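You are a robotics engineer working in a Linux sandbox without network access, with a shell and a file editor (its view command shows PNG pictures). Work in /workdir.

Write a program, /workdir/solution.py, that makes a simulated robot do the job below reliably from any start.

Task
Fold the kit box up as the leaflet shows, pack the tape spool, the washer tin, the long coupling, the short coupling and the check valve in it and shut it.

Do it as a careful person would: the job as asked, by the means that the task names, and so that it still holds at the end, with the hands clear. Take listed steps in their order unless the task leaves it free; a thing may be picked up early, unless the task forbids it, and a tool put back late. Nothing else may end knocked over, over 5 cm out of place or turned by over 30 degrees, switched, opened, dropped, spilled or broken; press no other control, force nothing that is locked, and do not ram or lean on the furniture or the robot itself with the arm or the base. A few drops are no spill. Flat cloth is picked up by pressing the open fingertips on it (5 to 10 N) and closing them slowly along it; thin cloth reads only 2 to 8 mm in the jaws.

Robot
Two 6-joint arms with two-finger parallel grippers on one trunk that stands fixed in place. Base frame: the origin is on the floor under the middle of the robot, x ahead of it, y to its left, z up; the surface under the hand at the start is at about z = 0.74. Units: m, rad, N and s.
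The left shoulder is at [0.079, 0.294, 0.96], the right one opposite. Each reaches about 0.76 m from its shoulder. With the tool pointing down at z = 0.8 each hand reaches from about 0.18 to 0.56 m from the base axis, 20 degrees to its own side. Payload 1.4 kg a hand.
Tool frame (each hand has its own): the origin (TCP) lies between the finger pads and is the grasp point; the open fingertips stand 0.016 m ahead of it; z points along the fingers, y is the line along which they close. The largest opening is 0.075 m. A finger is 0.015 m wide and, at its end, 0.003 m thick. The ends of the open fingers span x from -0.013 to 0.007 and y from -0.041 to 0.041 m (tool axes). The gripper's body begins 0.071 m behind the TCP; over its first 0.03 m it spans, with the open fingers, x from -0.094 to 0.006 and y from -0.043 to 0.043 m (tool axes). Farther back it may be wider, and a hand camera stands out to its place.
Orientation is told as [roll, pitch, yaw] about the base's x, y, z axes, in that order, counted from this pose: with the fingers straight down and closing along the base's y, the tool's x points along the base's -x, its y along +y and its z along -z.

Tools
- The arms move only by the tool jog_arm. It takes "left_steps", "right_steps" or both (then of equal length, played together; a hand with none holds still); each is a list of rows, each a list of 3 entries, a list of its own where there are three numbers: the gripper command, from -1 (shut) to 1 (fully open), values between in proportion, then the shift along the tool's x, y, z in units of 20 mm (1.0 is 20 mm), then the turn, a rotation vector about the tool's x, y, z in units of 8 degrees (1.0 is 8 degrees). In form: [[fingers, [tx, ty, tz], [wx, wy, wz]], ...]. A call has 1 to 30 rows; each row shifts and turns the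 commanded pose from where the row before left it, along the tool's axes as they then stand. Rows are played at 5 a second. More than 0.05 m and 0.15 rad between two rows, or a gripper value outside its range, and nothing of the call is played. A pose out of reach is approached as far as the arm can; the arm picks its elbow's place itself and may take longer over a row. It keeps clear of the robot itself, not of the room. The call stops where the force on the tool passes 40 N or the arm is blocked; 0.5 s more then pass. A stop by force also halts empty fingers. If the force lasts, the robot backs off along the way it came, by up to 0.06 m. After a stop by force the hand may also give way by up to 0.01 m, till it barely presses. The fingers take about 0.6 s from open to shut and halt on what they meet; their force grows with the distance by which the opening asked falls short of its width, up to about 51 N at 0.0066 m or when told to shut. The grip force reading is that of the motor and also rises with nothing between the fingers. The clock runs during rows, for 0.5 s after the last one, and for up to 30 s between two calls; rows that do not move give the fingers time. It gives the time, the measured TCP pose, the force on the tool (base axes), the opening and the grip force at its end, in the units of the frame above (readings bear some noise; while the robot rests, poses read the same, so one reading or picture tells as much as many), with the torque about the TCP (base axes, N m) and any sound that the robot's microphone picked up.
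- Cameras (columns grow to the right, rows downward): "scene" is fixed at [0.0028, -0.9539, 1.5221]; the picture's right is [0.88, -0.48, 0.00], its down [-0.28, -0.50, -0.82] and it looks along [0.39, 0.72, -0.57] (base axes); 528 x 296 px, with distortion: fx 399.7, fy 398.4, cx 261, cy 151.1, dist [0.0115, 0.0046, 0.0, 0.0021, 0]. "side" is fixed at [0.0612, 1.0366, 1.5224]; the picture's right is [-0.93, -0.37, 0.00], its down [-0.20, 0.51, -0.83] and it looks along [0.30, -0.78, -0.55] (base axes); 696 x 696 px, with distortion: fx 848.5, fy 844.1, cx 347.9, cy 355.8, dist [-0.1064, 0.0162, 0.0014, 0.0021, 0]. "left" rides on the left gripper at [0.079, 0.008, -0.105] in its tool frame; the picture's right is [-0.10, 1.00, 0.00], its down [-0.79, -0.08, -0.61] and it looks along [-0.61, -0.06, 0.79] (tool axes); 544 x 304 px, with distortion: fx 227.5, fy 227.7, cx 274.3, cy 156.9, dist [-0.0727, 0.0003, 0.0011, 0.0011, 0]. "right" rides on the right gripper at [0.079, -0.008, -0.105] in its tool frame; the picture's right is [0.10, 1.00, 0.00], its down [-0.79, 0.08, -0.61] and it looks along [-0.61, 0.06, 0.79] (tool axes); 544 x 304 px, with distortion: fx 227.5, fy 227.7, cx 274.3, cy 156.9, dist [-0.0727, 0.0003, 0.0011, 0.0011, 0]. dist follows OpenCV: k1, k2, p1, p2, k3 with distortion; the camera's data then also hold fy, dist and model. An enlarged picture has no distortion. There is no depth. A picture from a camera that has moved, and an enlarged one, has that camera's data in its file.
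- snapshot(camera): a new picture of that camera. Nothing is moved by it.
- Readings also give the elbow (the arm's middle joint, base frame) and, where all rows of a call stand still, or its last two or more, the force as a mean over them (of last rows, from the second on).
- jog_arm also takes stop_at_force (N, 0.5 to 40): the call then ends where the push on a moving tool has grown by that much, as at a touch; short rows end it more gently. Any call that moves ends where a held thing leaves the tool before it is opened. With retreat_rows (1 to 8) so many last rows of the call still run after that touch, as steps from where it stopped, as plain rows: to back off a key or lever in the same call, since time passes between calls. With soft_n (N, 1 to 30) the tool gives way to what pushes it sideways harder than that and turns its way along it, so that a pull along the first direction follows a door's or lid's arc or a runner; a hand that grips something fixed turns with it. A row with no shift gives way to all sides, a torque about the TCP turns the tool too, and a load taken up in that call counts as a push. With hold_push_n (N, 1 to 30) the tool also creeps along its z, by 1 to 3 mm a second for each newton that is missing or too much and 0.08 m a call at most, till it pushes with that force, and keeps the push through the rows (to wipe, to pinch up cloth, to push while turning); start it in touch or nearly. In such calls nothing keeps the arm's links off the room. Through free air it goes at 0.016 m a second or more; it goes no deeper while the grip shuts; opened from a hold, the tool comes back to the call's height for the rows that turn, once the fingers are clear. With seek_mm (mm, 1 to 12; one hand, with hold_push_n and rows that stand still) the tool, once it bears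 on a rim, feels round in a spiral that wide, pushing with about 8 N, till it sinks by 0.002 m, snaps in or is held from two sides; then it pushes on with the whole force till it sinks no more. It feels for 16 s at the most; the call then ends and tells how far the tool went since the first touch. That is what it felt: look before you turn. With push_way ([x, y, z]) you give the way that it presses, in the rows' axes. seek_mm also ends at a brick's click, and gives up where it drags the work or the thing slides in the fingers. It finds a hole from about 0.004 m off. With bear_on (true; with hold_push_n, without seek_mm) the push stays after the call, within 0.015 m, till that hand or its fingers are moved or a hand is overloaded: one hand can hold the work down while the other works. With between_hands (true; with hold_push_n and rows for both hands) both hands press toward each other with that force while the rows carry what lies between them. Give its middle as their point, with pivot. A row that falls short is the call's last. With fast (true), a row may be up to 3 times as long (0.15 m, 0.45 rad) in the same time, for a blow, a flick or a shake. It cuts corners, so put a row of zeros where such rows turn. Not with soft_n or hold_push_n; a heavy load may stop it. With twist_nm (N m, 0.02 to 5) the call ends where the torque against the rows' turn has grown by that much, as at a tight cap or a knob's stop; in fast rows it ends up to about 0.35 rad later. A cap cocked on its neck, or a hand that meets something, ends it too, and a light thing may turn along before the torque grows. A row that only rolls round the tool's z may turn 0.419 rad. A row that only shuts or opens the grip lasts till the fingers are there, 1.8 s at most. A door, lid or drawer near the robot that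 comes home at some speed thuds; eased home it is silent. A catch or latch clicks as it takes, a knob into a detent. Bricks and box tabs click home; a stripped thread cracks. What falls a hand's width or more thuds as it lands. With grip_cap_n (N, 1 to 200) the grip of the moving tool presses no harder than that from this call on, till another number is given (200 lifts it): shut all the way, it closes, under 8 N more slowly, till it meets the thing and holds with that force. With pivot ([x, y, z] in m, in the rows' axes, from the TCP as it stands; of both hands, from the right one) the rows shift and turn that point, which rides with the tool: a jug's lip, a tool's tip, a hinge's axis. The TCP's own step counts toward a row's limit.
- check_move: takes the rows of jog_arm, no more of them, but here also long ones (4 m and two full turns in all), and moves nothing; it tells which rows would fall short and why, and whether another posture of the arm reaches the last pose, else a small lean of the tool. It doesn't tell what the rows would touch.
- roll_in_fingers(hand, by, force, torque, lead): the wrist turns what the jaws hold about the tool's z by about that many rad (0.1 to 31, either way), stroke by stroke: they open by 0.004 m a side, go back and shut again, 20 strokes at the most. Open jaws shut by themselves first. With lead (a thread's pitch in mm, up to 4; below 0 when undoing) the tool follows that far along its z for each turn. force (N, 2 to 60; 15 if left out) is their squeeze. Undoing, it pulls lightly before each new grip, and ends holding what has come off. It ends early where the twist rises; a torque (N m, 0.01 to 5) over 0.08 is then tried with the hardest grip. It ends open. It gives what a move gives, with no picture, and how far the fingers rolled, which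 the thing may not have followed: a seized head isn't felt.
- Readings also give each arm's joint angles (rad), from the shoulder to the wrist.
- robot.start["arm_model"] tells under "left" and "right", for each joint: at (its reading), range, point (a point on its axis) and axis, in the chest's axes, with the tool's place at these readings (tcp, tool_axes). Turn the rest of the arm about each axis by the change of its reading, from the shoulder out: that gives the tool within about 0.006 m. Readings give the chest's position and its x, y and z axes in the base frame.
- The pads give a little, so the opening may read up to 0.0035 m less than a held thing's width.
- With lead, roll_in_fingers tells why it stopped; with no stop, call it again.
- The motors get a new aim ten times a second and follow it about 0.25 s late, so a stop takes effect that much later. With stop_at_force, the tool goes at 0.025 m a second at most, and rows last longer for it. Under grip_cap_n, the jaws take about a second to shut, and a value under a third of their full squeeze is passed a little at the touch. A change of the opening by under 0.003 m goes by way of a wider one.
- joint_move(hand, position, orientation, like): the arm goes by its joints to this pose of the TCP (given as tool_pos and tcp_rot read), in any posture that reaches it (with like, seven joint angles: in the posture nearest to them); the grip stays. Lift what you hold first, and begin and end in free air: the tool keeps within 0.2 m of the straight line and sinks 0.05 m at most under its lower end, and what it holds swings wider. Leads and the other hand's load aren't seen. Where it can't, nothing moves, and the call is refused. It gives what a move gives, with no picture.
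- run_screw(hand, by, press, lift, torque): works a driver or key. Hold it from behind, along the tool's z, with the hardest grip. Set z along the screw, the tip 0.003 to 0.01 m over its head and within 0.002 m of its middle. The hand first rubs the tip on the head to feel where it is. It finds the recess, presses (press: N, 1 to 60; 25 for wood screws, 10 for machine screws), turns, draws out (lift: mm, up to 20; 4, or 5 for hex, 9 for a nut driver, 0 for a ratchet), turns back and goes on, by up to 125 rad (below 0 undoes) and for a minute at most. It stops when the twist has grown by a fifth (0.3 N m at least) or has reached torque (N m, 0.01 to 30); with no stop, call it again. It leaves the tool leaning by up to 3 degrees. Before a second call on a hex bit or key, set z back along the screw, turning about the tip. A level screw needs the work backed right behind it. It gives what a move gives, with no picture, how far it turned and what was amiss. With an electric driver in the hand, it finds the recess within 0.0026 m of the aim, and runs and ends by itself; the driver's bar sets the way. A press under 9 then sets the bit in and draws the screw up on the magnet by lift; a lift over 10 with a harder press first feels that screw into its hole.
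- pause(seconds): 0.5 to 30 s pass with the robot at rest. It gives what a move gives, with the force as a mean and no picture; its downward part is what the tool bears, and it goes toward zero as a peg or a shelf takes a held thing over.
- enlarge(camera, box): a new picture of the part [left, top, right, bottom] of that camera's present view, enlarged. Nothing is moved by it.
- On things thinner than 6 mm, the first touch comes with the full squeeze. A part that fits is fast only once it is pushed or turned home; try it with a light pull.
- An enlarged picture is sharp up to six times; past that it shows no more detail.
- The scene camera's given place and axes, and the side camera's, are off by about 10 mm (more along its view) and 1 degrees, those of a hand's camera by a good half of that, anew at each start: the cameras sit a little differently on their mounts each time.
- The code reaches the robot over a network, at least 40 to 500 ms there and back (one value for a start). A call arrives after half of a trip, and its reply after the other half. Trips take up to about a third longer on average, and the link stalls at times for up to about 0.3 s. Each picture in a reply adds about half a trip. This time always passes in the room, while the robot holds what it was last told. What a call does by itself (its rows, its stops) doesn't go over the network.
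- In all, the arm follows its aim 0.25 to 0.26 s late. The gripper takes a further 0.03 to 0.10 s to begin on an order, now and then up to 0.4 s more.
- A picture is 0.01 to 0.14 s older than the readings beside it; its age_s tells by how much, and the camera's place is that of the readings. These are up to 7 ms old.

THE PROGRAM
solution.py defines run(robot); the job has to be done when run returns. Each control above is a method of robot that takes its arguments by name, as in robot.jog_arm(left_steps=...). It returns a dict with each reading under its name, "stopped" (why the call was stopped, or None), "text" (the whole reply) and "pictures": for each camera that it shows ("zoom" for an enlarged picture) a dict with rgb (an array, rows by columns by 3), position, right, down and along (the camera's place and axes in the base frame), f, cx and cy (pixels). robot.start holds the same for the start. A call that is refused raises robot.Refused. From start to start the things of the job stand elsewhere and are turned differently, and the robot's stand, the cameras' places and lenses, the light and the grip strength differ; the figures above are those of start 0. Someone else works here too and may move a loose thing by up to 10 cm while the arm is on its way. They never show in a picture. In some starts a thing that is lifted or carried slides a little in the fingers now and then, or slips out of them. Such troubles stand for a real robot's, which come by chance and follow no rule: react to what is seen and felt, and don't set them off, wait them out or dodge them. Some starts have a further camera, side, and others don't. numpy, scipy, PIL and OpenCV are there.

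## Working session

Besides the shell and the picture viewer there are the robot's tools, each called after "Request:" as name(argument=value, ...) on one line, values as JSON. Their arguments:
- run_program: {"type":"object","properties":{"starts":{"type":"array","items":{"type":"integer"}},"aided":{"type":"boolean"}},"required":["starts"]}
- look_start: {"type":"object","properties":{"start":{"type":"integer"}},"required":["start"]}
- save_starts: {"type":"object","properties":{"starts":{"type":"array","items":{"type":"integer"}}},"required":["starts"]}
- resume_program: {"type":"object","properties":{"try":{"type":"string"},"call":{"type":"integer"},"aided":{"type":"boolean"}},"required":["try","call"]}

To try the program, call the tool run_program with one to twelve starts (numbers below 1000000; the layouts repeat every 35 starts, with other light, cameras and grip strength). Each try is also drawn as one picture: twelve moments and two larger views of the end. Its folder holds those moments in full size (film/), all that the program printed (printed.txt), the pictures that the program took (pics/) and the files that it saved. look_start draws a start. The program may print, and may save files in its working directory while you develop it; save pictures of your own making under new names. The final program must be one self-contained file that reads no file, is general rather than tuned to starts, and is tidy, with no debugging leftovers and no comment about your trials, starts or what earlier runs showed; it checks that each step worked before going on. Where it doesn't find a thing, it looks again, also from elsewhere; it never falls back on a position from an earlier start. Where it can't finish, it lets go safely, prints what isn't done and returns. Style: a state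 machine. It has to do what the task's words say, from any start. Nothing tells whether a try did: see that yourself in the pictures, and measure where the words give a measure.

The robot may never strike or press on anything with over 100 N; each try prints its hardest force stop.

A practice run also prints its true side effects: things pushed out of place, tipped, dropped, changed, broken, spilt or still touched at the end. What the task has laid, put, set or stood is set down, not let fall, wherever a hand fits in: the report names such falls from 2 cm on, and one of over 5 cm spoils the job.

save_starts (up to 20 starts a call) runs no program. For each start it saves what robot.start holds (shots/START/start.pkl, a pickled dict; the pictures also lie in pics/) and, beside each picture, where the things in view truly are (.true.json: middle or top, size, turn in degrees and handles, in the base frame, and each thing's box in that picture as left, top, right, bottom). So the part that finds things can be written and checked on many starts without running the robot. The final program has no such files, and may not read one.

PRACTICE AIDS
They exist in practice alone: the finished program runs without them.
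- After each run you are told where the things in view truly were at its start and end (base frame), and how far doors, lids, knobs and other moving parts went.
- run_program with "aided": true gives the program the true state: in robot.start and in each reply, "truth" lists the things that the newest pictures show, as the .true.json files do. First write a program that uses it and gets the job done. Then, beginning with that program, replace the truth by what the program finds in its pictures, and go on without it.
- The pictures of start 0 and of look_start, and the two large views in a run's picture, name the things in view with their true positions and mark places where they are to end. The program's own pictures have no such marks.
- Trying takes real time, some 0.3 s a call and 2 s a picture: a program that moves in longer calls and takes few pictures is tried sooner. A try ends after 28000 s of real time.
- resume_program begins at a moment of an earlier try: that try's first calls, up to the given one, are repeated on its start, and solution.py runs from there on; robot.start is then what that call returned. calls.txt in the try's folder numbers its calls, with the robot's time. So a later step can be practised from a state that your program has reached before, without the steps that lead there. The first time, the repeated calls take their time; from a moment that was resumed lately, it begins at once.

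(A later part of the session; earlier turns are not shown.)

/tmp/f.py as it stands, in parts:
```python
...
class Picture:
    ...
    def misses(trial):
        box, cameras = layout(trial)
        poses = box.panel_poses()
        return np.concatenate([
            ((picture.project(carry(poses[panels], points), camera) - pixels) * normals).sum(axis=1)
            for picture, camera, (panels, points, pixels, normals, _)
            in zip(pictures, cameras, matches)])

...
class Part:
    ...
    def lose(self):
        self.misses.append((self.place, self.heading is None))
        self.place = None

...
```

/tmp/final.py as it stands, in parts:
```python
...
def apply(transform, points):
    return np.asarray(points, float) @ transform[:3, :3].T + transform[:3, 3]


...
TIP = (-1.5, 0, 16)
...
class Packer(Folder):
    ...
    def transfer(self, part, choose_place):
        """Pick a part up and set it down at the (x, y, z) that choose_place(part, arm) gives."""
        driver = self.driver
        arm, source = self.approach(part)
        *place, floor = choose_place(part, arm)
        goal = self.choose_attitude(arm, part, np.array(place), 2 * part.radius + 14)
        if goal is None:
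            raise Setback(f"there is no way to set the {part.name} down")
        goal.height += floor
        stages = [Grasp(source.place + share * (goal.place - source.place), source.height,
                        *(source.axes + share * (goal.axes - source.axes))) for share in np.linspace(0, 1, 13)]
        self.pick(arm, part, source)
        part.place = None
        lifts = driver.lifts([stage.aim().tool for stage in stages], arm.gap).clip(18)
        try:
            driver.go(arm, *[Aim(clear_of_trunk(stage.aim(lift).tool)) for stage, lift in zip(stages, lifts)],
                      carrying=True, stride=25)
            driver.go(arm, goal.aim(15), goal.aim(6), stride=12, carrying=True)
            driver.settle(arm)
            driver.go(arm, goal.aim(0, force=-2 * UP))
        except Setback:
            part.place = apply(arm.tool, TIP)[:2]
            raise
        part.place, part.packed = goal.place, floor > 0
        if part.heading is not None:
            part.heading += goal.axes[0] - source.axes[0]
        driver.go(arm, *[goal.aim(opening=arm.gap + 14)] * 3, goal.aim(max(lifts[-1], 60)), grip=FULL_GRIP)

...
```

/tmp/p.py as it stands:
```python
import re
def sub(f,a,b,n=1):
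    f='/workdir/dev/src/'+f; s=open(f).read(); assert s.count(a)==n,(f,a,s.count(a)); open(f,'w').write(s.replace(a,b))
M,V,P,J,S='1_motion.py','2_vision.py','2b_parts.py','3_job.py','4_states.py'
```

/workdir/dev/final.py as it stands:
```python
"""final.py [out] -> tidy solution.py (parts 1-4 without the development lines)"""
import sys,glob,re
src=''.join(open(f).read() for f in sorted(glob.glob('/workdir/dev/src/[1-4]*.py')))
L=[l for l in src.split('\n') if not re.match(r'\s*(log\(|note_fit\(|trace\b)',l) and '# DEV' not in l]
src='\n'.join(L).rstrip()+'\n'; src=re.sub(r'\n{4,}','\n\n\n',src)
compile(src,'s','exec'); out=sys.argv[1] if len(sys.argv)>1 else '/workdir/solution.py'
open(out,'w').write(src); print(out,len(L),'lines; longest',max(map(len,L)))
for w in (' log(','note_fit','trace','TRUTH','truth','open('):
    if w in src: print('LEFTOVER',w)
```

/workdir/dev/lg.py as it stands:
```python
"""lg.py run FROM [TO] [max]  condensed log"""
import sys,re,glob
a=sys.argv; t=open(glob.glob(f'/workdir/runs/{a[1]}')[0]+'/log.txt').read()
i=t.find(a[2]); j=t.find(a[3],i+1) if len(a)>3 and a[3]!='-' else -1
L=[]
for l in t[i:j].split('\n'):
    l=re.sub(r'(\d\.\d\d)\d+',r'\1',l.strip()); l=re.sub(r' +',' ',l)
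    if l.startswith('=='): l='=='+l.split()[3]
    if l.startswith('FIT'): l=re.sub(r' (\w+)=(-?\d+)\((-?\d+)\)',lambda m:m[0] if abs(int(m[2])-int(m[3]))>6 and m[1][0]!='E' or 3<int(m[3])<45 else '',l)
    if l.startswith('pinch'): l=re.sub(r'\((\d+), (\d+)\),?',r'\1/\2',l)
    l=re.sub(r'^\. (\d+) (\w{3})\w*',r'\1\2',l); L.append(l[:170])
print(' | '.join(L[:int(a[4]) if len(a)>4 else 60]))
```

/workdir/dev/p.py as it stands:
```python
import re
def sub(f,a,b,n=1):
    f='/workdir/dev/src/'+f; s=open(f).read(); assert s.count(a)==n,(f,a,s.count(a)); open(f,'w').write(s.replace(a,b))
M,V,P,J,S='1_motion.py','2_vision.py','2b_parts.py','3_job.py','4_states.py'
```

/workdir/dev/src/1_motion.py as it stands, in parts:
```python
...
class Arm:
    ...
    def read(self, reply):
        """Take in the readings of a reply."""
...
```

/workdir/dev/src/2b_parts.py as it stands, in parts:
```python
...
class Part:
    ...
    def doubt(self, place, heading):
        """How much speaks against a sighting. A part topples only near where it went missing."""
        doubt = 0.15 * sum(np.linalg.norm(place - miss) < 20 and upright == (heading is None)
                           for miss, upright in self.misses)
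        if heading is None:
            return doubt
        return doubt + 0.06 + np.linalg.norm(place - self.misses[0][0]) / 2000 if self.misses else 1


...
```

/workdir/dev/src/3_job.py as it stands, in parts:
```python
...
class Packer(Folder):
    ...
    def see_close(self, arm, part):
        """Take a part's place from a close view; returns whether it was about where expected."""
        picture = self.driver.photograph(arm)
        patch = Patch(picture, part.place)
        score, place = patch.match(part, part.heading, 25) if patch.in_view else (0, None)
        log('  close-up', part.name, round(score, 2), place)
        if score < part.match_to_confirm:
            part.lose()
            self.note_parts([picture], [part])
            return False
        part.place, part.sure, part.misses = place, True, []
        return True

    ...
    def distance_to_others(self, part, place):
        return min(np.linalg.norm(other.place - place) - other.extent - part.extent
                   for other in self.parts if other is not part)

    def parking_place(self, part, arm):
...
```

Request:
run_program(starts=[23,27,28,29,30,148], aided=true)

```text
start 23: the program ran to its end; ended at 1412 s after 615 calls; force stops 1, the hardest at 40 N; side effects: none; picture: runs/087_start23/film.png
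truly, at the start (base frame, m): kit box middle [0.333, -0.092, 0.741], turned -22.0 degrees; tape spool middle [0.231, 0.2, 0.748], turned 105.0 degrees; kit box inside top [0.333, -0.09, 0.743], turned -22.0 degrees; washer tin middle [0.512, 0.478, 0.75], turned -69.0 degrees; long coupling middle [0.405, -0.307, 0.761], turned -74.0 degrees; short coupling middle [0.19, 0.054, 0.754], turned -52.0 degrees; check valve middle [0.351, -0.405, 0.752], turned -83.0 degrees; kit box left lid wing middle [0.308, 0.135, 0.741], turned to 0.0 degrees (shut 90.0, open 0.0); kit box front wall middle [0.295, -0.187, 0.741], turned to -0.0 degrees (shut 90.0, open 0.0); kit box left back ear middle [0.261, 0.046, 0.741], turned to 0.0 degrees (shut 90.0, open 0.0); kit box right front ear middle [0.404, -0.23, 0.741], turned to -0.0 degrees (shut 90.0, open 0.0); kit box lid middle [0.406, 0.093, 0.741], turned to 0.0 degrees (shut 90.0, open 0.0); kit box right side middle [0.442, -0.135, 0.741], turned to 0.0 degrees (shut 90.0, open 0.0); kit box wall top middle [0.285, -0.214, 0.741], turned to -0.0 degrees (shut 90.0, open 0.0); kit box back wall middle [0.37, 0.003, 0.741], turned to -0.0 degrees (shut 90.0, open 0.0); kit box inner wall middle [0.274, -0.241, 0.741], turned to -0.0 degrees (shut 90.0, open 0.0)
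truly, at the end (base frame, m): kit box middle [0.388, -0.047, 0.741], turned 0.0 degrees; tape spool middle [0.342, -0.067, 0.751], turned 161.0 degrees; kit box inside top [0.388, -0.045, 0.743], turned 0.0 degrees; washer tin middle [0.428, -0.065, 0.753], turned -153.0 degrees; long coupling middle [0.384, -0.015, 0.764], turned -51.0 degrees; short coupling middle [0.429, -0.011, 0.757], turned 136.0 degrees; check valve middle [0.337, -0.011, 0.755], turned 45.0 degrees; kit box wall top middle [0.388, -0.12, 0.793], turned to 87.9 degrees (shut 90.0, open 0.0); kit box left front ear middle [0.326, -0.12, 0.767], turned to 89.6 degrees (shut 90.0, open 0.0); kit box front wall middle [0.388, -0.123, 0.767], turned to 89.5 degrees (shut 90.0, open 0.0); kit box inner wall middle [0.388, -0.117, 0.768], turned to 92.6 degrees (shut 90.0, open 0.0); kit box lid flap middle [0.388, -0.112, 0.766], turned to 83.6 degrees (shut 90.0, open 0.0); kit box right front ear middle [0.45, -0.12, 0.767], turned to 89.6 degrees (shut 90.0, open 0.0); kit box left side middle [0.297, -0.047, 0.767], turned to 90.2 degrees (shut 90.0, open 0.0); kit box lid middle [0.388, -0.04, 0.79], turned to 94.7 degrees (shut 90.0, open 0.0); kit box left lid wing middle [0.301, -0.042, 0.77], turned to 91.4 degrees (shut 90.0, open 0.0)
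truly, parts that move: kit box left lid wing turns from 90 (shut) to 0 (open) degrees: 0 at the start, 0 to 172 on the way, 91.4 at the end; kit box front wall turns from 90 (shut) to 0 (open) degrees: -0 at the start, -0.1 to 91.3 on the way, 89.5 at the end; kit box left back ear turns from 90 (shut) to 0 (open) degrees: 0 at the start, -78.2 to 167.4 on the way, 89.5 at the end; kit box right front ear turns from 90 (shut) to 0 (open) degrees: -0 at the start, -78.7 to 149.1 on the way, 89.6 at the end; kit box lid turns from 90 (shut) to 0 (open) degrees: 0 at the start, -0.8 to 95 on the way, 94.7 at the end; kit box right side turns from 90 (shut) to 0 (open) degrees: 0 at the start, 0 to 161.2 on the way, 90.4 at the end; kit box wall top turns from 90 (shut) to 0 (open) degrees: -0 at the start, -0 to 98.4 on the way, 87.9 at the end; kit box back wall turns from 90 (shut) to 0 (open) degrees: -0 at the start, -1.5 to 90.5 on the way, 87.7 at the end
The box is folded, packed and shut.

start 27: the program ran to its end; ended at 1400 s after 588 calls; force stops 0; side effects: none; picture: runs/087_start27/film.png
truly, at the start (base frame, m): kit box middle [0.348, -0.034, 0.741], turned 12.0 degrees; tape spool middle [0.499, 0.268, 0.748], turned 60.0 degrees; kit box inside top [0.348, -0.033, 0.743], turned 12.0 degrees; washer tin middle [0.28, 0.385, 0.75], turned -53.0 degrees; long coupling middle [0.274, -0.372, 0.761], turned 8.0 degrees; short coupling middle [0.206, -0.246, 0.754], turned 87.0 degrees; check valve middle [0.442, -0.273, 0.752], turned 81.0 degrees; kit box back wall middle [0.327, 0.066, 0.741], turned to -0.0 degrees (shut 90.0, open 0.0); kit box lid middle [0.307, 0.161, 0.741], turned to 0.0 degrees (shut 90.0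, open 0.0); kit box inner wall middle [0.381, -0.19, 0.741], turned to -0.0 degrees (shut 90.0, open 0.0); kit box wall top middle [0.375, -0.163, 0.741], turned to -0.0 degrees (shut 90.0, open 0.0); kit box left front ear middle [0.255, -0.159, 0.741], turned to -0.0 degrees (shut 90.0, open 0.0); kit box front wall middle [0.369, -0.134, 0.741], turned to -0.0 degrees (shut 90.0, open 0.0); kit box left back ear middle [0.212, 0.041, 0.741], turned to 0.0 degrees (shut 90.0, open 0.0); kit box right back ear middle [0.441, 0.09, 0.741], turned to 0.0 degrees (shut 90.0, open 0.0); kit box left lid wing middle [0.202, 0.142, 0.741], turned to 0.0 degrees (shut 90.0, open 0.0)
truly, at the end (base frame, m): kit box middle [0.387, -0.042, 0.741], turned 0.0 degrees; tape spool middle [0.342, -0.064, 0.751], turned 118.0 degrees; washer tin middle [0.429, -0.064, 0.753], turned -177.0 degrees; long coupling middle [0.382, -0.01, 0.764], turned 89.0 degrees; kit box wall top middle [0.387, -0.116, 0.793], turned to 84.7 degrees (shut 90.0, open 0.0); kit box left front ear middle [0.324, -0.115, 0.767], turned to 89.6 degrees (shut 90.0, open 0.0); kit box front wall middle [0.387, -0.119, 0.767], turned to 89.5 degrees (shut 90.0, open 0.0); kit box inner wall middle [0.387, -0.112, 0.768], turned to 95.6 degrees (shut 90.0, open 0.0); kit box lid flap middle [0.387, -0.108, 0.765], turned to 83.6 degrees (shut 90.0, open 0.0); kit box right front ear middle [0.449, -0.116, 0.767], turned to 89.6 degrees (shut 90.0, open 0.0); kit box lid middle [0.387, -0.035, 0.789], turned to 94.8 degrees (shut 90.0, open 0.0); kit box left side middle [0.295, -0.042, 0.767], turned to 89.7 degrees (shut 90.0, open 0.0); kit box left lid wing middle [0.3, -0.037, 0.77], turned to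 92.0 degrees (shut 90.0, open 0.0); kit box left back ear middle [0.324, 0.031, 0.767], turned to 89.5 degrees (shut 90.0, open 0.0); kit box back wall middle [0.387, 0.036, 0.767], turned to 87.7 degrees (shut 90.0, open 0.0); kit box right side middle [0.478, -0.042, 0.767], turned to 89.7 degrees (shut 90.0, open 0.0)
truly, parts that move: kit box back wall turns from 90 (shut) to 0 (open) degrees: -0 at the start, -1.5 to 90.5 on the way, 87.7 at the end; kit box lid turns from 90 (shut) to 0 (open) degrees: 0 at the start, -0.8 to 94.9 on the way, 94.8 at the end; kit box inner wall turns from 90 (shut) to 0 (open) degrees: -0 at the start, -0 to 110.8 on the way, 95.6 at the end; kit box wall top turns from 90 (shut) to 0 (open) degrees: -0 at the start, -0 to 92.8 on the way, 84.7 at the end; kit box left front ear turns from 90 (shut) to 0 (open) degrees: -0 at the start, -78.8 to 150.4 on the way, 89.6 at the end; kit box front wall turns from 90 (shut) to 0 (open) degrees: -0 at the start, -0.1 to 91.5 on the way, 89.5 at the end; kit box left back ear turns from 90 (shut) to 0 (open) degrees: 0 at the start, -78.8 to 167.8 on the way, 89.5 at the end; kit box right back ear turns from 90 (shut) to 0 (open) degrees: 0 at the start, -77.3 to 166 on the way, 89.5 at the end
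The box is folded, packed and shut.

start 28: the program ran to its end; ended at 1623 s after 617 calls; force stops 0; side effects: none; picture: runs/087_start28/film.png
truly, at the start (base frame, m): kit box middle [0.365, -0.08, 0.741], turned 178.0 degrees; tape spool middle [0.235, 0.333, 0.748], turned -130.0 degrees; kit box inside top [0.365, -0.082, 0.743], turned 178.0 degrees; washer tin middle [0.236, 0.155, 0.75], turned 113.0 degrees; long coupling middle [0.233, -0.494, 0.761], turned 83.0 degrees; short coupling middle [0.601, -0.392, 0.754], turned 174.0 degrees; check valve middle [0.52, -0.378, 0.752], turned 112.0 degrees; kit box right front ear middle [0.252, 0.027, 0.741], turned to -0.0 degrees (shut 90.0, open 0.0); kit box front wall middle [0.369, 0.022, 0.741], turned to -0.0 degrees (shut 90.0, open 0.0); kit box right side middle [0.248, -0.075, 0.741], turned to 0.0 degrees (shut 90.0, open 0.0); kit box wall top middle [0.37, 0.051, 0.741], turned to -0.0 degrees (shut 90.0, open 0.0); kit box inner wall middle [0.371, 0.079, 0.741], turned to -0.0 degrees (shut 90.0, open 0.0); kit box right lid wing middle [0.25, -0.278, 0.741], turned to 0.0 degrees (shut 90.0, open 0.0); kit box lid middle [0.357, -0.279, 0.741], turned to 0.0 degrees (shut 90.0, open 0.0); kit box right back ear middle [0.244, -0.177, 0.741], turned to 0.0 degrees (shut 90.0, open 0.0); kit box lid flap middle [0.353, -0.372, 0.741], turned to 0.0 degrees (shut 90.0, open 0.0)
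truly, at the end (base frame, m): kit box middle [0.387, 0.042, 0.741], turned 179.0 degrees; tape spool middle [0.342, 0.062, 0.751], turned 98.0 degrees; kit box inside top [0.387, 0.04, 0.743], turned 179.0 degrees; washer tin middle [0.425, 0.063, 0.753], turned 20.0 degrees; long coupling middle [0.379, 0.014, 0.764], turned 131.0 degrees; short coupling middle [0.431, 0.003, 0.757], turned -71.0 degrees; check valve middle [0.339, 0.0, 0.755], turned -150.0 degrees; kit box wall top middle [0.388, 0.115, 0.793], turned to 85.0 degrees (shut 90.0, open 0.0); kit box right front ear middle [0.326, 0.116, 0.767], turned to 89.6 degrees (shut 90.0, open 0.0); kit box front wall middle [0.388, 0.119, 0.767], turned to 89.5 degrees (shut 90.0, open 0.0); kit box inner wall middle [0.388, 0.112, 0.768], turned to 94.7 degrees (shut 90.0, open 0.0); kit box lid flap middle [0.388, 0.107, 0.765], turned to 84.3 degrees (shut 90.0, open 0.0); kit box left front ear middle [0.45, 0.114, 0.767], turned to 89.6 degrees (shut 90.0, open 0.0); kit box right side middle [0.296, 0.043, 0.767], turned to 90.3 degrees (shut 90.0, open 0.0); kit box lid middle [0.387, 0.035, 0.789], turned to 94.8 degrees (shut 90.0, open 0.0); kit box right lid wing middle [0.301, 0.038, 0.77], turned to 93.1 degrees (shut 90.0, open 0.0)
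truly, parts that move: kit box right front ear turns from 90 (shut) to 0 (open) degrees: -0 at the start, -78.4 to 150.5 on the way, 89.6 at the end; kit box front wall turns from 90 (shut) to 0 (open) degrees: -0 at the start, -0.1 to 90.8 on the way, 89.5 at the end; kit box right side turns from 90 (shut) to 0 (open) degrees: 0 at the start, 0 to 161.1 on the way, 90.3 at the end; kit box wall top turns from 90 (shut) to 0 (open) degrees: -0 at the start, -0 to 98.1 on the way, 85 at the end; kit box inner wall turns from 90 (shut) to 0 (open) degrees: -0 at the start, -0 to 110.2 on the way, 94.7 at the end; kit box right lid wing turns from 90 (shut) to 0 (open) degrees: 0 at the start, 0 to 172 on the way, 93.1 at the end; kit box lid turns from 90 (shut) to 0 (open) degrees: 0 at the start, -0.5 to 95 on the way, 94.8 at the end; kit box right back ear turns from 90 (shut) to 0 (open) degrees: 0 at the start, -78.3 to 167.3 on the way, 89.5 at the end
While packing the parts: a move was stopped.
The box is folded, packed and shut.

start 29: the program ran to its end; ended at 1552 s after 624 calls; force stops 0; side effects: none; picture: runs/087_start29/film.png
truly, at the start (base frame, m): kit box middle [0.369, -0.096, 0.741], turned 3.0 degrees; tape spool middle [0.203, 0.168, 0.748], turned 34.0 degrees; kit box inside top [0.369, -0.095, 0.743], turned 3.0 degrees; washer tin middle [0.254, 0.263, 0.75], turned 115.0 degrees; long coupling middle [0.199, -0.213, 0.761], turned -142.0 degrees; short coupling middle [0.303, -0.335, 0.754], turned -29.0 degrees; check valve middle [0.254, -0.273, 0.752], turned 114.0 degrees; kit box left back ear middle [0.247, 0.0, 0.741], turned to 0.0 degrees (shut 90.0, open 0.0); kit box inner wall middle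 [0.376, -0.256, 0.741], turned to -0.0 degrees (shut 90.0, open 0.0); kit box left lid wing middle [0.253, 0.101, 0.741], turned to 0.0 degrees (shut 90.0, open 0.0); kit box wall top middle [0.375, -0.227, 0.741], turned to -0.0 degrees (shut 90.0, open 0.0); kit box back wall middle [0.364, 0.006, 0.741], turned to -0.0 degrees (shut 90.0, open 0.0); kit box front wall middle [0.374, -0.198, 0.741], turned to -0.0 degrees (shut 90.0, open 0.0); kit box lid middle [0.36, 0.103, 0.741], turned to 0.0 degrees (shut 90.0, open 0.0); kit box left front ear middle [0.257, -0.204, 0.741], turned to -0.0 degrees (shut 90.0, open 0.0); kit box left side middle [0.252, -0.102, 0.741], turned to 0.0 degrees (shut 90.0, open 0.0)
truly, at the end (base frame, m): kit box middle [0.386, -0.044, 0.741], turned 0.0 degrees; tape spool middle [0.342, -0.064, 0.751], turned 45.0 degrees; kit box inside top [0.386, -0.042, 0.743], turned 0.0 degrees; washer tin middle [0.429, -0.07, 0.753], turned 126.0 degrees; long coupling middle [0.379, -0.014, 0.764], turned 101.0 degrees; short coupling middle [0.434, -0.015, 0.757], turned 59.0 degrees; check valve middle [0.338, -0.011, 0.755], turned 153.0 degrees; kit box wall top middle [0.386, -0.118, 0.793], turned to 84.4 degrees (shut 90.0, open 0.0); kit box left front ear middle [0.324, -0.117, 0.767], turned to 89.6 degrees (shut 90.0, open 0.0); kit box front wall middle [0.386, -0.121, 0.767], turned to 89.5 degrees (shut 90.0, open 0.0); kit box inner wall middle [0.386, -0.114, 0.768], turned to 95.2 degrees (shut 90.0, open 0.0); kit box lid flap middle [0.386, -0.109, 0.765], turned to 84.3 degrees (shut 90.0, open 0.0); kit box right front ear middle [0.448, -0.118, 0.767], turned to 89.6 degrees (shut 90.0, open 0.0); kit box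 lid middle [0.386, -0.037, 0.789], turned to 94.9 degrees (shut 90.0, open 0.0); kit box left side middle [0.295, -0.044, 0.767], turned to 90.2 degrees (shut 90.0, open 0.0); kit box left lid wing middle [0.3, -0.039, 0.77], turned to 91.6 degrees (shut 90.0, open 0.0)
truly, parts that move: kit box left back ear turns from 90 (shut) to 0 (open) degrees: 0 at the start, -78.9 to 167.8 on the way, 89.5 at the end; kit box inner wall turns from 90 (shut) to 0 (open) degrees: -0 at the start, -0 to 110 on the way, 95.2 at the end; kit box left lid wing turns from 90 (shut) to 0 (open) degrees: 0 at the start, 0 to 172 on the way, 91.6 at the end; kit box wall top turns from 90 (shut) to 0 (open) degrees: -0 at the start, -0 to 98.4 on the way, 84.4 at the end; kit box back wall turns from 90 (shut) to 0 (open) degrees: -0 at the start, -1.5 to 90.5 on the way, 87.7 at the end; kit box front wall turns from 90 (shut) to 0 (open) degrees: -0 at the start, -0.1 to 91.3 on the way, 89.5 at the end; kit box lid turns from 90 (shut) to 0 (open) degrees: 0 at the start, -0.6 to 95 on the way, 94.9 at the end; kit box left front ear turns from 90 (shut) to 0 (open) degrees: -0 at the start, -78.8 to 150.1 on the way, 89.6 at the end
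The box is folded, packed and shut.

start 30: the program ran to its end; ended at 1742 s after 697 calls; force stops 0; side effects: none; picture: runs/087_start30/film.png
truly, at the start (base frame, m): kit box middle [0.343, 0.144, 0.741], turned 156.0 degrees; tape spool middle [0.522, 0.373, 0.748], turned 112.0 degrees; kit box inside top [0.343, 0.143, 0.743], turned 156.0 degrees; washer tin middle [0.34, 0.44, 0.75], turned -33.0 degrees; long coupling middle [0.425, -0.278, 0.761], turned -56.0 degrees; short coupling middle [0.513, -0.133, 0.754], turned 49.0 degrees; check valve middle [0.296, -0.195, 0.752], turned 110.0 degrees; kit box left lid wing middle [0.358, -0.084, 0.741], turned to 0.0 degrees (shut 90.0, open 0.0); kit box front wall middle [0.385, 0.238, 0.741], turned to -0.0 degrees (shut 90.0, open 0.0); kit box wall top middle [0.397, 0.264, 0.741], turned to -0.0 degrees (shut 90.0, open 0.0); kit box lid middle [0.262, -0.037, 0.741], turned to -0.0 degrees (shut 90.0, open 0.0); kit box lid flap middle [0.224, -0.122, 0.741], turned to 0.0 degrees (shut 90.0, open 0.0); kit box right front ear middle [0.278, 0.286, 0.741], turned to -0.0 degrees (shut 90.0, open 0.0); kit box right side middle [0.236, 0.192, 0.741], turned to -0.0 degrees (shut 90.0, open 0.0); kit box inner wall middle [0.409, 0.29, 0.741], turned to -0.0 degrees (shut 90.0, open 0.0); kit box left back ear middle [0.409, 0.004, 0.741], turned to 0.0 degrees (shut 90.0, open 0.0)
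truly, at the end (base frame, m): kit box middle [0.387, 0.047, 0.741], turned 179.0 degrees; kit box inside top [0.387, 0.046, 0.743], turned 179.0 degrees; washer tin middle [0.425, 0.071, 0.753], turned 167.0 degrees; long coupling middle [0.43, -0.001, 0.764], turned 39.0 degrees; check valve middle [0.334, 0.01, 0.755], turned 150.0 degrees; kit box wall top middle [0.388, 0.121, 0.793], turned to 84.5 degrees (shut 90.0, open 0.0); kit box right front ear middle [0.326, 0.121, 0.767], turned to 89.6 degrees (shut 90.0, open 0.0); kit box front wall middle [0.388, 0.124, 0.767], turned to 89.5 degrees (shut 90.0, open 0.0); kit box inner wall middle [0.388, 0.117, 0.768], turned to 95.0 degrees (shut 90.0, open 0.0); kit box lid flap middle [0.388, 0.113, 0.765], turned to 84.6 degrees (shut 90.0, open 0.0); kit box left front ear middle [0.45, 0.12, 0.767], turned to 89.6 degrees (shut 90.0, open 0.0); kit box right side middle [0.295, 0.048, 0.767], turned to 90.1 degrees (shut 90.0, open 0.0); kit box lid middle [0.387, 0.04, 0.789], turned to 94.8 degrees (shut 90.0, open 0.0); kit box right lid wing middle [0.301, 0.043, 0.77], turned to 92.5 degrees (shut 90.0, open 0.0); kit box right back ear middle [0.323, -0.026, 0.767], turned to 89.5 degrees (shut 90.0, open 0.0); kit box back wall middle [0.386, -0.03, 0.767], turned to 87.7 degrees (shut 90.0, open 0.0)
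truly, parts that move: kit box left lid wing turns from 90 (shut) to 0 (open) degrees: 0 at the start, -0.1 to 172 on the way, 93.2 at the end; kit box front wall turns from 90 (shut) to 0 (open) degrees: -0 at the start, -0.1 to 91 on the way, 89.5 at the end; kit box wall top turns from 90 (shut) to 0 (open) degrees: -0 at the start, -0 to 97.6 on the way, 84.5 at the end; kit box lid turns from 90 (shut) to 0 (open) degrees: -0 at the start, -0.8 to 94.9 on the way, 94.8 at the end; kit box lid flap turns from 90 (shut) to 0 (open) degrees: 0 at the start, 0 to 120.9 on the way, 84.6 at the end; kit box right front ear turns from 90 (shut) to 0 (open) degrees: -0 at the start, -78.8 to 149.7 on the way, 89.6 at the end; kit box right side turns from 90 (shut) to 0 (open) degrees: -0 at the start, -0 to 161.4 on the way, 90.1 at the end; kit box inner wall turns from 90 (shut) to 0 (open) degrees: -0 at the start, -0 to 109.8 on the way, 95 at the end
While packing the parts: the short coupling isn't in the fingers.
While packing the parts: a move was stopped.
The box is folded, packed and shut.

start 148: the program ran to its end; ended at 1629 s after 721 calls; force stops 0; side effects: none; picture: runs/087_start148/film.png
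truly, at the start (base frame, m): kit box middle [0.436, -0.12, 0.741], turned 29.0 degrees; tape spool middle [0.371, 0.245, 0.748], turned -27.0 degrees; kit box inside top [0.435, -0.119, 0.743], turned 29.0 degrees; washer tin middle [0.525, 0.204, 0.75], turned 116.0 degrees; long coupling middle [0.373, -0.528, 0.761], turned 105.0 degrees; short coupling middle [0.234, -0.385, 0.754], turned -155.0 degrees; check valve middle [0.559, -0.333, 0.752], turned -153.0 degrees; kit box left lid wing middle [0.245, 0.006, 0.741], turned to 0.0 degrees (shut 90.0, open 0.0); kit box lid middle [0.34, 0.055, 0.741], turned to 0.0 degrees (shut 90.0, open 0.0); kit box lid flap middle [0.296, 0.136, 0.741], turned to 0.0 degrees (shut 90.0, open 0.0); kit box left back ear middle [0.285, -0.087, 0.741], turned to 0.0 degrees (shut 90.0, open 0.0); kit box back wall middle [0.387, -0.031, 0.741], turned to -0.0 degrees (shut 90.0, open 0.0); kit box left front ear middle [0.383, -0.266, 0.741], turned to -0.0 degrees (shut 90.0, open 0.0); kit box left side middle [0.333, -0.177, 0.741], turned to 0.0 degrees (shut 90.0, open 0.0); kit box right lid wing middle [0.432, 0.109, 0.741], turned to 0.0 degrees (shut 90.0, open 0.0); kit box right back ear middle [0.49, 0.025, 0.741], turned to 0.0 degrees (shut 90.0, open 0.0)
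truly, at the end (base frame, m): kit box middle [0.384, -0.036, 0.741], turned -1.0 degrees; tape spool middle [0.341, -0.058, 0.751], turned 31.0 degrees; kit box inside top [0.384, -0.034, 0.743], turned -1.0 degrees; washer tin middle [0.425, -0.063, 0.753], turned 61.0 degrees; long coupling middle [0.377, -0.006, 0.764], turned 172.0 degrees; short coupling middle [0.43, -0.005, 0.757], turned -30.0 degrees; check valve middle [0.331, 0.004, 0.755], turned -45.0 degrees; kit box wall top middle [0.383, -0.109, 0.793], turned to 84.8 degrees (shut 90.0, open 0.0); kit box left front ear middle [0.321, -0.108, 0.767], turned to 89.6 degrees (shut 90.0, open 0.0); kit box front wall middle [0.383, -0.113, 0.767], turned to 89.5 degrees (shut 90.0, open 0.0); kit box inner wall middle [0.383, -0.105, 0.768], turned to 94.5 degrees (shut 90.0, open 0.0); kit box lid flap middle [0.383, -0.101, 0.765], turned to 84.8 degrees (shut 90.0, open 0.0); kit box right front ear middle [0.445, -0.11, 0.767], turned to 89.6 degrees (shut 90.0, open 0.0); kit box left back ear middle [0.322, 0.039, 0.767], turned to 89.5 degrees (shut 90.0, open 0.0); kit box back wall middle [0.385, 0.042, 0.767], turned to 87.7 degrees (shut 90.0, open 0.0); kit box lid middle [0.384, -0.029, 0.789], turned to 94.8 degrees (shut 90.0, open 0.0)
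truly, parts that move: kit box left lid wing turns from 90 (shut) to 0 (open) degrees: 0 at the start, 0 to 172 on the way, 91.9 at the end; kit box lid turns from 90 (shut) to 0 (open) degrees: 0 at the start, -1 to 95 on the way, 94.8 at the end; kit box lid flap turns from 90 (shut) to 0 (open) degrees: 0 at the start, 0 to 115.2 on the way, 84.8 at the end; kit box left back ear turns from 90 (shut) to 0 (open) degrees: 0 at the start, -78.6 to 166.1 on the way, 89.5 at the end; kit box back wall turns from 90 (shut) to 0 (open) degrees: -0 at the start, -1.4 to 90.5 on the way, 87.7 at the end; kit box left front ear turns from 90 (shut) to 0 (open) degrees: -0 at the start, -78.7 to 150.5 on the way, 89.6 at the end; kit box left side turns from 90 (shut) to 0 (open) degrees: 0 at the start, 0 to 161.2 on the way, 89.9 at the end; kit box right lid wing turns from 90 (shut) to 0 (open) degrees: 0 at the start, 0 to 172 on the way, 91.7 at the end
The box is folded, packed and shut.
```

```bash
cd /workdir && python dev/final.py >/dev/null; cp solution.py dev/final_v2.py; python dev/lg.py 087_start30 '== PACK' '== SHUT' 90 | cut -c1-220; echo; python dev/lg.py 087_start28 '== PACK' '== SHUT' 90 | cut -c1-220; grep -h "part \|inside" runs/087_start27/log.txt | tail -12; grep -n -i "stop" runs/087_start23/log.txt | cut -c1-250
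```

```text
==482 | 484app back=16 | close-up tape spool 0.89 [520.9 372.9] | grip tape spool 49.9 22.4 | part 489 transfer tape spool [343 54 82] | part 490 transfer tape spool [343 54 28] | part 496 transfer tape spool [339 56 11]

==451 | close-up tape spool 0.88 [421.8 416. ] | grip tape spool 49.9 22.9 | part 459 transfer tape spool [341 50 82] | part 460 transfer tape spool [340 51 30] | part 463 transfer tape spool [340 52 23] | part 466 trans
    part 526 transfer long coupling [380  -1  31]
    part 529 transfer long coupling [380  -1  24]
  inside tape spool 0.66
  inside washer tin 0.53
  inside check valve 0.86
  inside short coupling 0.3
  inside long coupling 0.73
    part 561 tuck_flap washer tin [431 -59  13]
    part 562 tuck_flap tape spool [343 -64  11]
    part 562 tuck_flap check valve [337  -3  15]
    part 562 tuck_flap short coupling [437  -2  17]
    part 562 tuck_flap long coupling [383 -10  24]
50:   TEXT 126 drag ['stopped in row 9 (left hand): the force on the tool passed its limit at 40 N (the readings are from after the stop); the commanded']
185:   TEXT 321 roll_front_wall ['stopped in row 5 (right hand): the held thing left the tool; the commanded pose is now the measured one']
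```

```bash
cd /workdir && sed -n '/== PACK/,/== SHUT/p' runs/087_start30/log.txt | cut -c1-170; sed -n '/== PACK/,/== SHUT/p' runs/087_start28/log.txt | grep -A12 -B5 stopped| cut -c1-170; sed -n 40,60p runs/087_start23/log.txt | cut -c1-200
```

```text
== PACK call 482 clock 1204.2 real 925
    . 484 approach back=16
  close-up tape spool 0.89 [520.9 372.9]
  grip tape spool 49.9 22.4
    part 489 transfer tape spool [343  54  82]
    part 490 transfer tape spool [343  54  28]
    part 496 transfer tape spool [339  56  11]
== PACK call 496 clock 1239.5 real 948
  close-up washer tin 0.84 [338.6 438.5]
  grip washer tin 41.0 23.8
    part 502 transfer washer tin [404 139  81]
    part 503 transfer washer tin [421  57  82]
    part 504 transfer washer tin [421  57  30]
    part 506 transfer washer tin [421  57  19]
== PACK call 508 clock 1272.6 real 970
  close-up check valve 0.58 [ 296.8 -384.3]
  grip check valve 19.599999999999998 22.2
    part 515 transfer check valve [338   1  83]
    part 516 transfer check valve [336   1  34]
    part 520 transfer check valve [336   3  23]
    part 521 transfer check valve [333  -1  15]
== PACK call 522 clock 1311.2 real 993
  close-up short coupling 0.87 [ 496. -420.]
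    part 525 pick short coupling [ 466 -511   14]
  grip short coupling 0.0 23.1
PRINT While packing the parts: the short coupling isn't in the fingers.
== PACK call 536 clock 1343.2 real 1009
  FIT#31 0.88 382.4 35.9 -0.5 (385 36 0) front=91(90) top=85(84) inner=95(95) back=15(16) flap=51(51) Sn=88(90) Wn=91(93) EnF=84(90) EnB=85(88) Sf=89(90) Wf=91(94) EfF=84
  close-up short coupling -1.0 [ 496.3 -420.1]
  found short coupling 0.91 [ 463. -508.] None
  close-up short coupling 0.89 [ 464.3 -508.7]
  grip short coupling 29.3 24.0
   TEXT 552 transfer ['stopped in row 11 (right hand): the held thing left the tool; the commanded pose is now the measured one']
    part 552 transfer short coupling [ 459 -455   14]
PRINT While packing the parts: a move was stopped.
== PACK call 558 clock 1392.0 real 1037
  FIT#32 0.89 382.3 35.8 -0.5 (385 36 0) front=91(90) top=85(84) inner=95(95) back=16(16) flap=50(51) Sn=88(90) Wn=91(93) EnF=84(90) EnB=84(88) Sf=89(90) Wf=92(94) EfF=84
  close-up short coupling 0.67 [ 423.9 -385.9]
  close-up short coupling 0.73 [ 426.8 -386.7]
  grip short coupling 33.7 24.0
    part 575 transfer long coupling [427  -1  92]
    part 576 transfer long coupling [425  -3  42]
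    part 577 transfer long coupling [424  -6  34]
    part 579 transfer long coupling [427  -3  41]
    part 583 transfer long coupling [426  -2  33]
    part 585 transfer long coupling [428 -11  24]
== PACK call 585 clock 1449.6 real 1070
  close-up long coupling -1.0 [ 415.9 -384.3]
  found long coupling 0.61 [682. -98.] None
  close-up long coupling 0.47 [ 659.2 -113.8]
  found long coupling 0.63 [ 449. -451.] None
  close-up long coupling 0.65 [ 449.  -450.3]
  grip long coupling 29.9 23.6
    part 631 transfer short coupling [387   3  82]
    part 632 transfer short coupling [387   2  33]
    part 636 transfer short coupling [391   3  22]
== PACK call 638 clock 1610.8 real 1202
== CHECK call 638 clock 1610.8 real 1202
  inside tape spool 0.7
  inside washer tin 0.53
  inside check valve 0.76
  inside short coupling -0.08
  inside long coupling 0.7
  FIT#33 0.88 383.3 36.5 -0.6 (385 37 0) front=90(90) top=85(84) inner=95(95) back=15(16) flap=50(51) Sn=88(90) Wn=91(93) EnF=84(90) EnB=84(88) Sf=89(90) Wf=92(94) EfF=84
== SHUT call 644 clock 1624.5 real 1211
    part 491 transfer check valve [337  -5  27]
    part 493 transfer check valve [337  -6  16]
== PACK call 494 clock 1321.8 real 975
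  close-up short coupling 0.85 [ 604.  -392.2]
  grip short coupling 33.6 21.4
   TEXT 502 transfer ['stopped in row 14 (right hand): the held thing left the tool; the commanded pose is now the measured one']
    part 502 transfer short coupling [ 553 -277   14]
PRINT While packing the parts: a move was stopped.
== PACK call 508 clock 1354.9 real 991
  FIT#30 0.86 382.7 30.9 -0.5 (384 33 -1) front=90(90) top=85(85) inner=95(94) back=17(17) flap=52(52) Sn=88(90) Wn=91(94) EnF=84(90) EnB=85(89) Sf=89(90) Wf=93(94) EfF=8
  close-up short coupling 0.38 [ 550.8 -272.3]
  found short coupling 0.86 [ 554. -278.] None
  close-up short coupling 0.84 [ 553.5 -277.4]
  grip short coupling 29.6 22.3
    part 525 transfer short coupling [427  -4  86]
    part 526 transfer short coupling [426  -4  34]
    part 530 transfer short coupling [428  -5  21]
== PACK call 532 clock 1413.0 real 1028
  close-up long coupling 0.79 [ 234.8 -495. ]
  grip long coupling 32.800000000000004 22.8
  drag [-0.3  3.7  0. ] [-1.9  2.5  0. ]
  FIT#1 0.95 367.8 -119.7 -9.2 (370 -121 -9)
  touches ((0, -30), (10, 8, -12)) ((0, 170), (-10, 8, 12)) 1
  drag [17.6 -3.8  0. ] [-6.7 -0.6  0. ]
    . 117 drag x=376 y=-125 yaw=-6
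  drag [6.1 1.3 0. ] [-3.1  0.9  0. ]
  drag [2.2 2.3 0. ] [-2.1  1.   0. ]
    . 119 drag x=378
  FIT#2 0.93 376.5 -124.2 -5.3 (378 -125 -5)
  touches ((0, -30), (10, 8, -12)) ((95.0, 279), (-10, 8, 12)) 1
   TEXT 126 drag ['stopped in row 9 (left hand): the force on the tool passed its limit at 40 N (the readings are from after the stop); the commanded']
    . 128 drag x=385 yaw=-4
  drag [ 0.2 -0.1  0. ] [-19.8   5.9   0. ]
  drag [-0.7 -0.1  0. ] [-18.3   3.7   0. ]
  drag [-1.4 -0.3  0. ] [-13.3  -1.8   0. ]
  drag [-1.8 -0.4  0. ] [-10.7  -3.5   0. ]
    . 132 drag yaw=-2
  drag [-2.  -0.4  0. ] [-6.4 -4.6  0. ]
  drag [-2.1 -0.3  0. ] [-2.6 -4.2  0. ]
  drag [-2.  -0.1  0. ] [-0.9 -3.7  0. ]
    . 135 drag yaw=0
```

```bash
cd /workdir && python - <<'E'
exec(open('/workdir/dev/p.py').read())
sub(P,'''        """How much speaks against a sighting. A part topples only near where it went missing."""
        doubt = 0.15 * sum(np.linalg.norm(place - miss) < 20 and upright == (heading is None)
                           for miss, upright in self.misses)
        if heading is None:
            return doubt
        return doubt + 0.06 + np.linalg.norm(place - self.misses[0][0]) / 2000 if self.misses else 1
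''','''        """How much speaks against a sighting. A part stays, or topples, near where it went missing."""
        if not self.misses:
            return float(heading is not None)
        doubt = 0.15 * sum(np.linalg.norm(place - miss) < 20 and upright == (heading is None)
                           for miss, upright in self.misses)
        distance = np.linalg.norm(place - self.misses[0][0])
        return doubt + (np.interp(distance, (130, 300), (0, 0.15)) if heading is None else 0.06 + distance / 2000)
''')
sub(J,'''        if score < part.match_to_confirm:
            part.lose()
''','''        if score < part.match_to_confirm or (not part.packed and self.distance_to_others(part, place) < -15):
            part.lose()
''')
sub(J,'''        return min(np.linalg.norm(other.place - place) - other.extent - part.extent
                   for other in self.parts if other is not part)
''','''        return min(np.linalg.norm(other.place - place) - other.extent - part.extent
                   for other in self.parts if other is not part)
''')
E
grep -n "see_close" dev/src/*.py
```

```text
dev/src/3_job.py:689:        if not self.see_close(arm, part) or np.linalg.norm(part.place - expected) > 4:
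dev/src/3_job.py:700:    def see_close(self, arm, part):
dev/src/3_job.py:728:            if self.see_close(arm, part) and np.linalg.norm(part.place - grasp.place) < 10:
```

```bash
cd /workdir && python - <<'E'
exec(open('/workdir/dev/p.py').read())
sub(J,'''        if score < part.match_to_confirm or (not part.packed and self.distance_to_others(part, place) < -15):
''','''        twins = [other for other in self.parts if other is not part and other.radius == part.radius and other.sure]
        if score < part.match_to_confirm or any(np.linalg.norm(twin.place - place) < 15 for twin in twins):
''')
sub(J,'''            part.place = apply(arm.tool, TIP)[:2]
''','''            part.place, part.sure = apply(arm.tool, TIP)[:2], False
''')
E
python dev/dry.py 29:170 | head -5; python dev/final.py; cp solution.py dev/final_v3.py
```

```text
===== 29:170
views 8
views 8
The box is folded, packed and shut.
   CLEAR transfer>pick trunk 143 
/workdir/solution.py 2162 lines; longest 121
```

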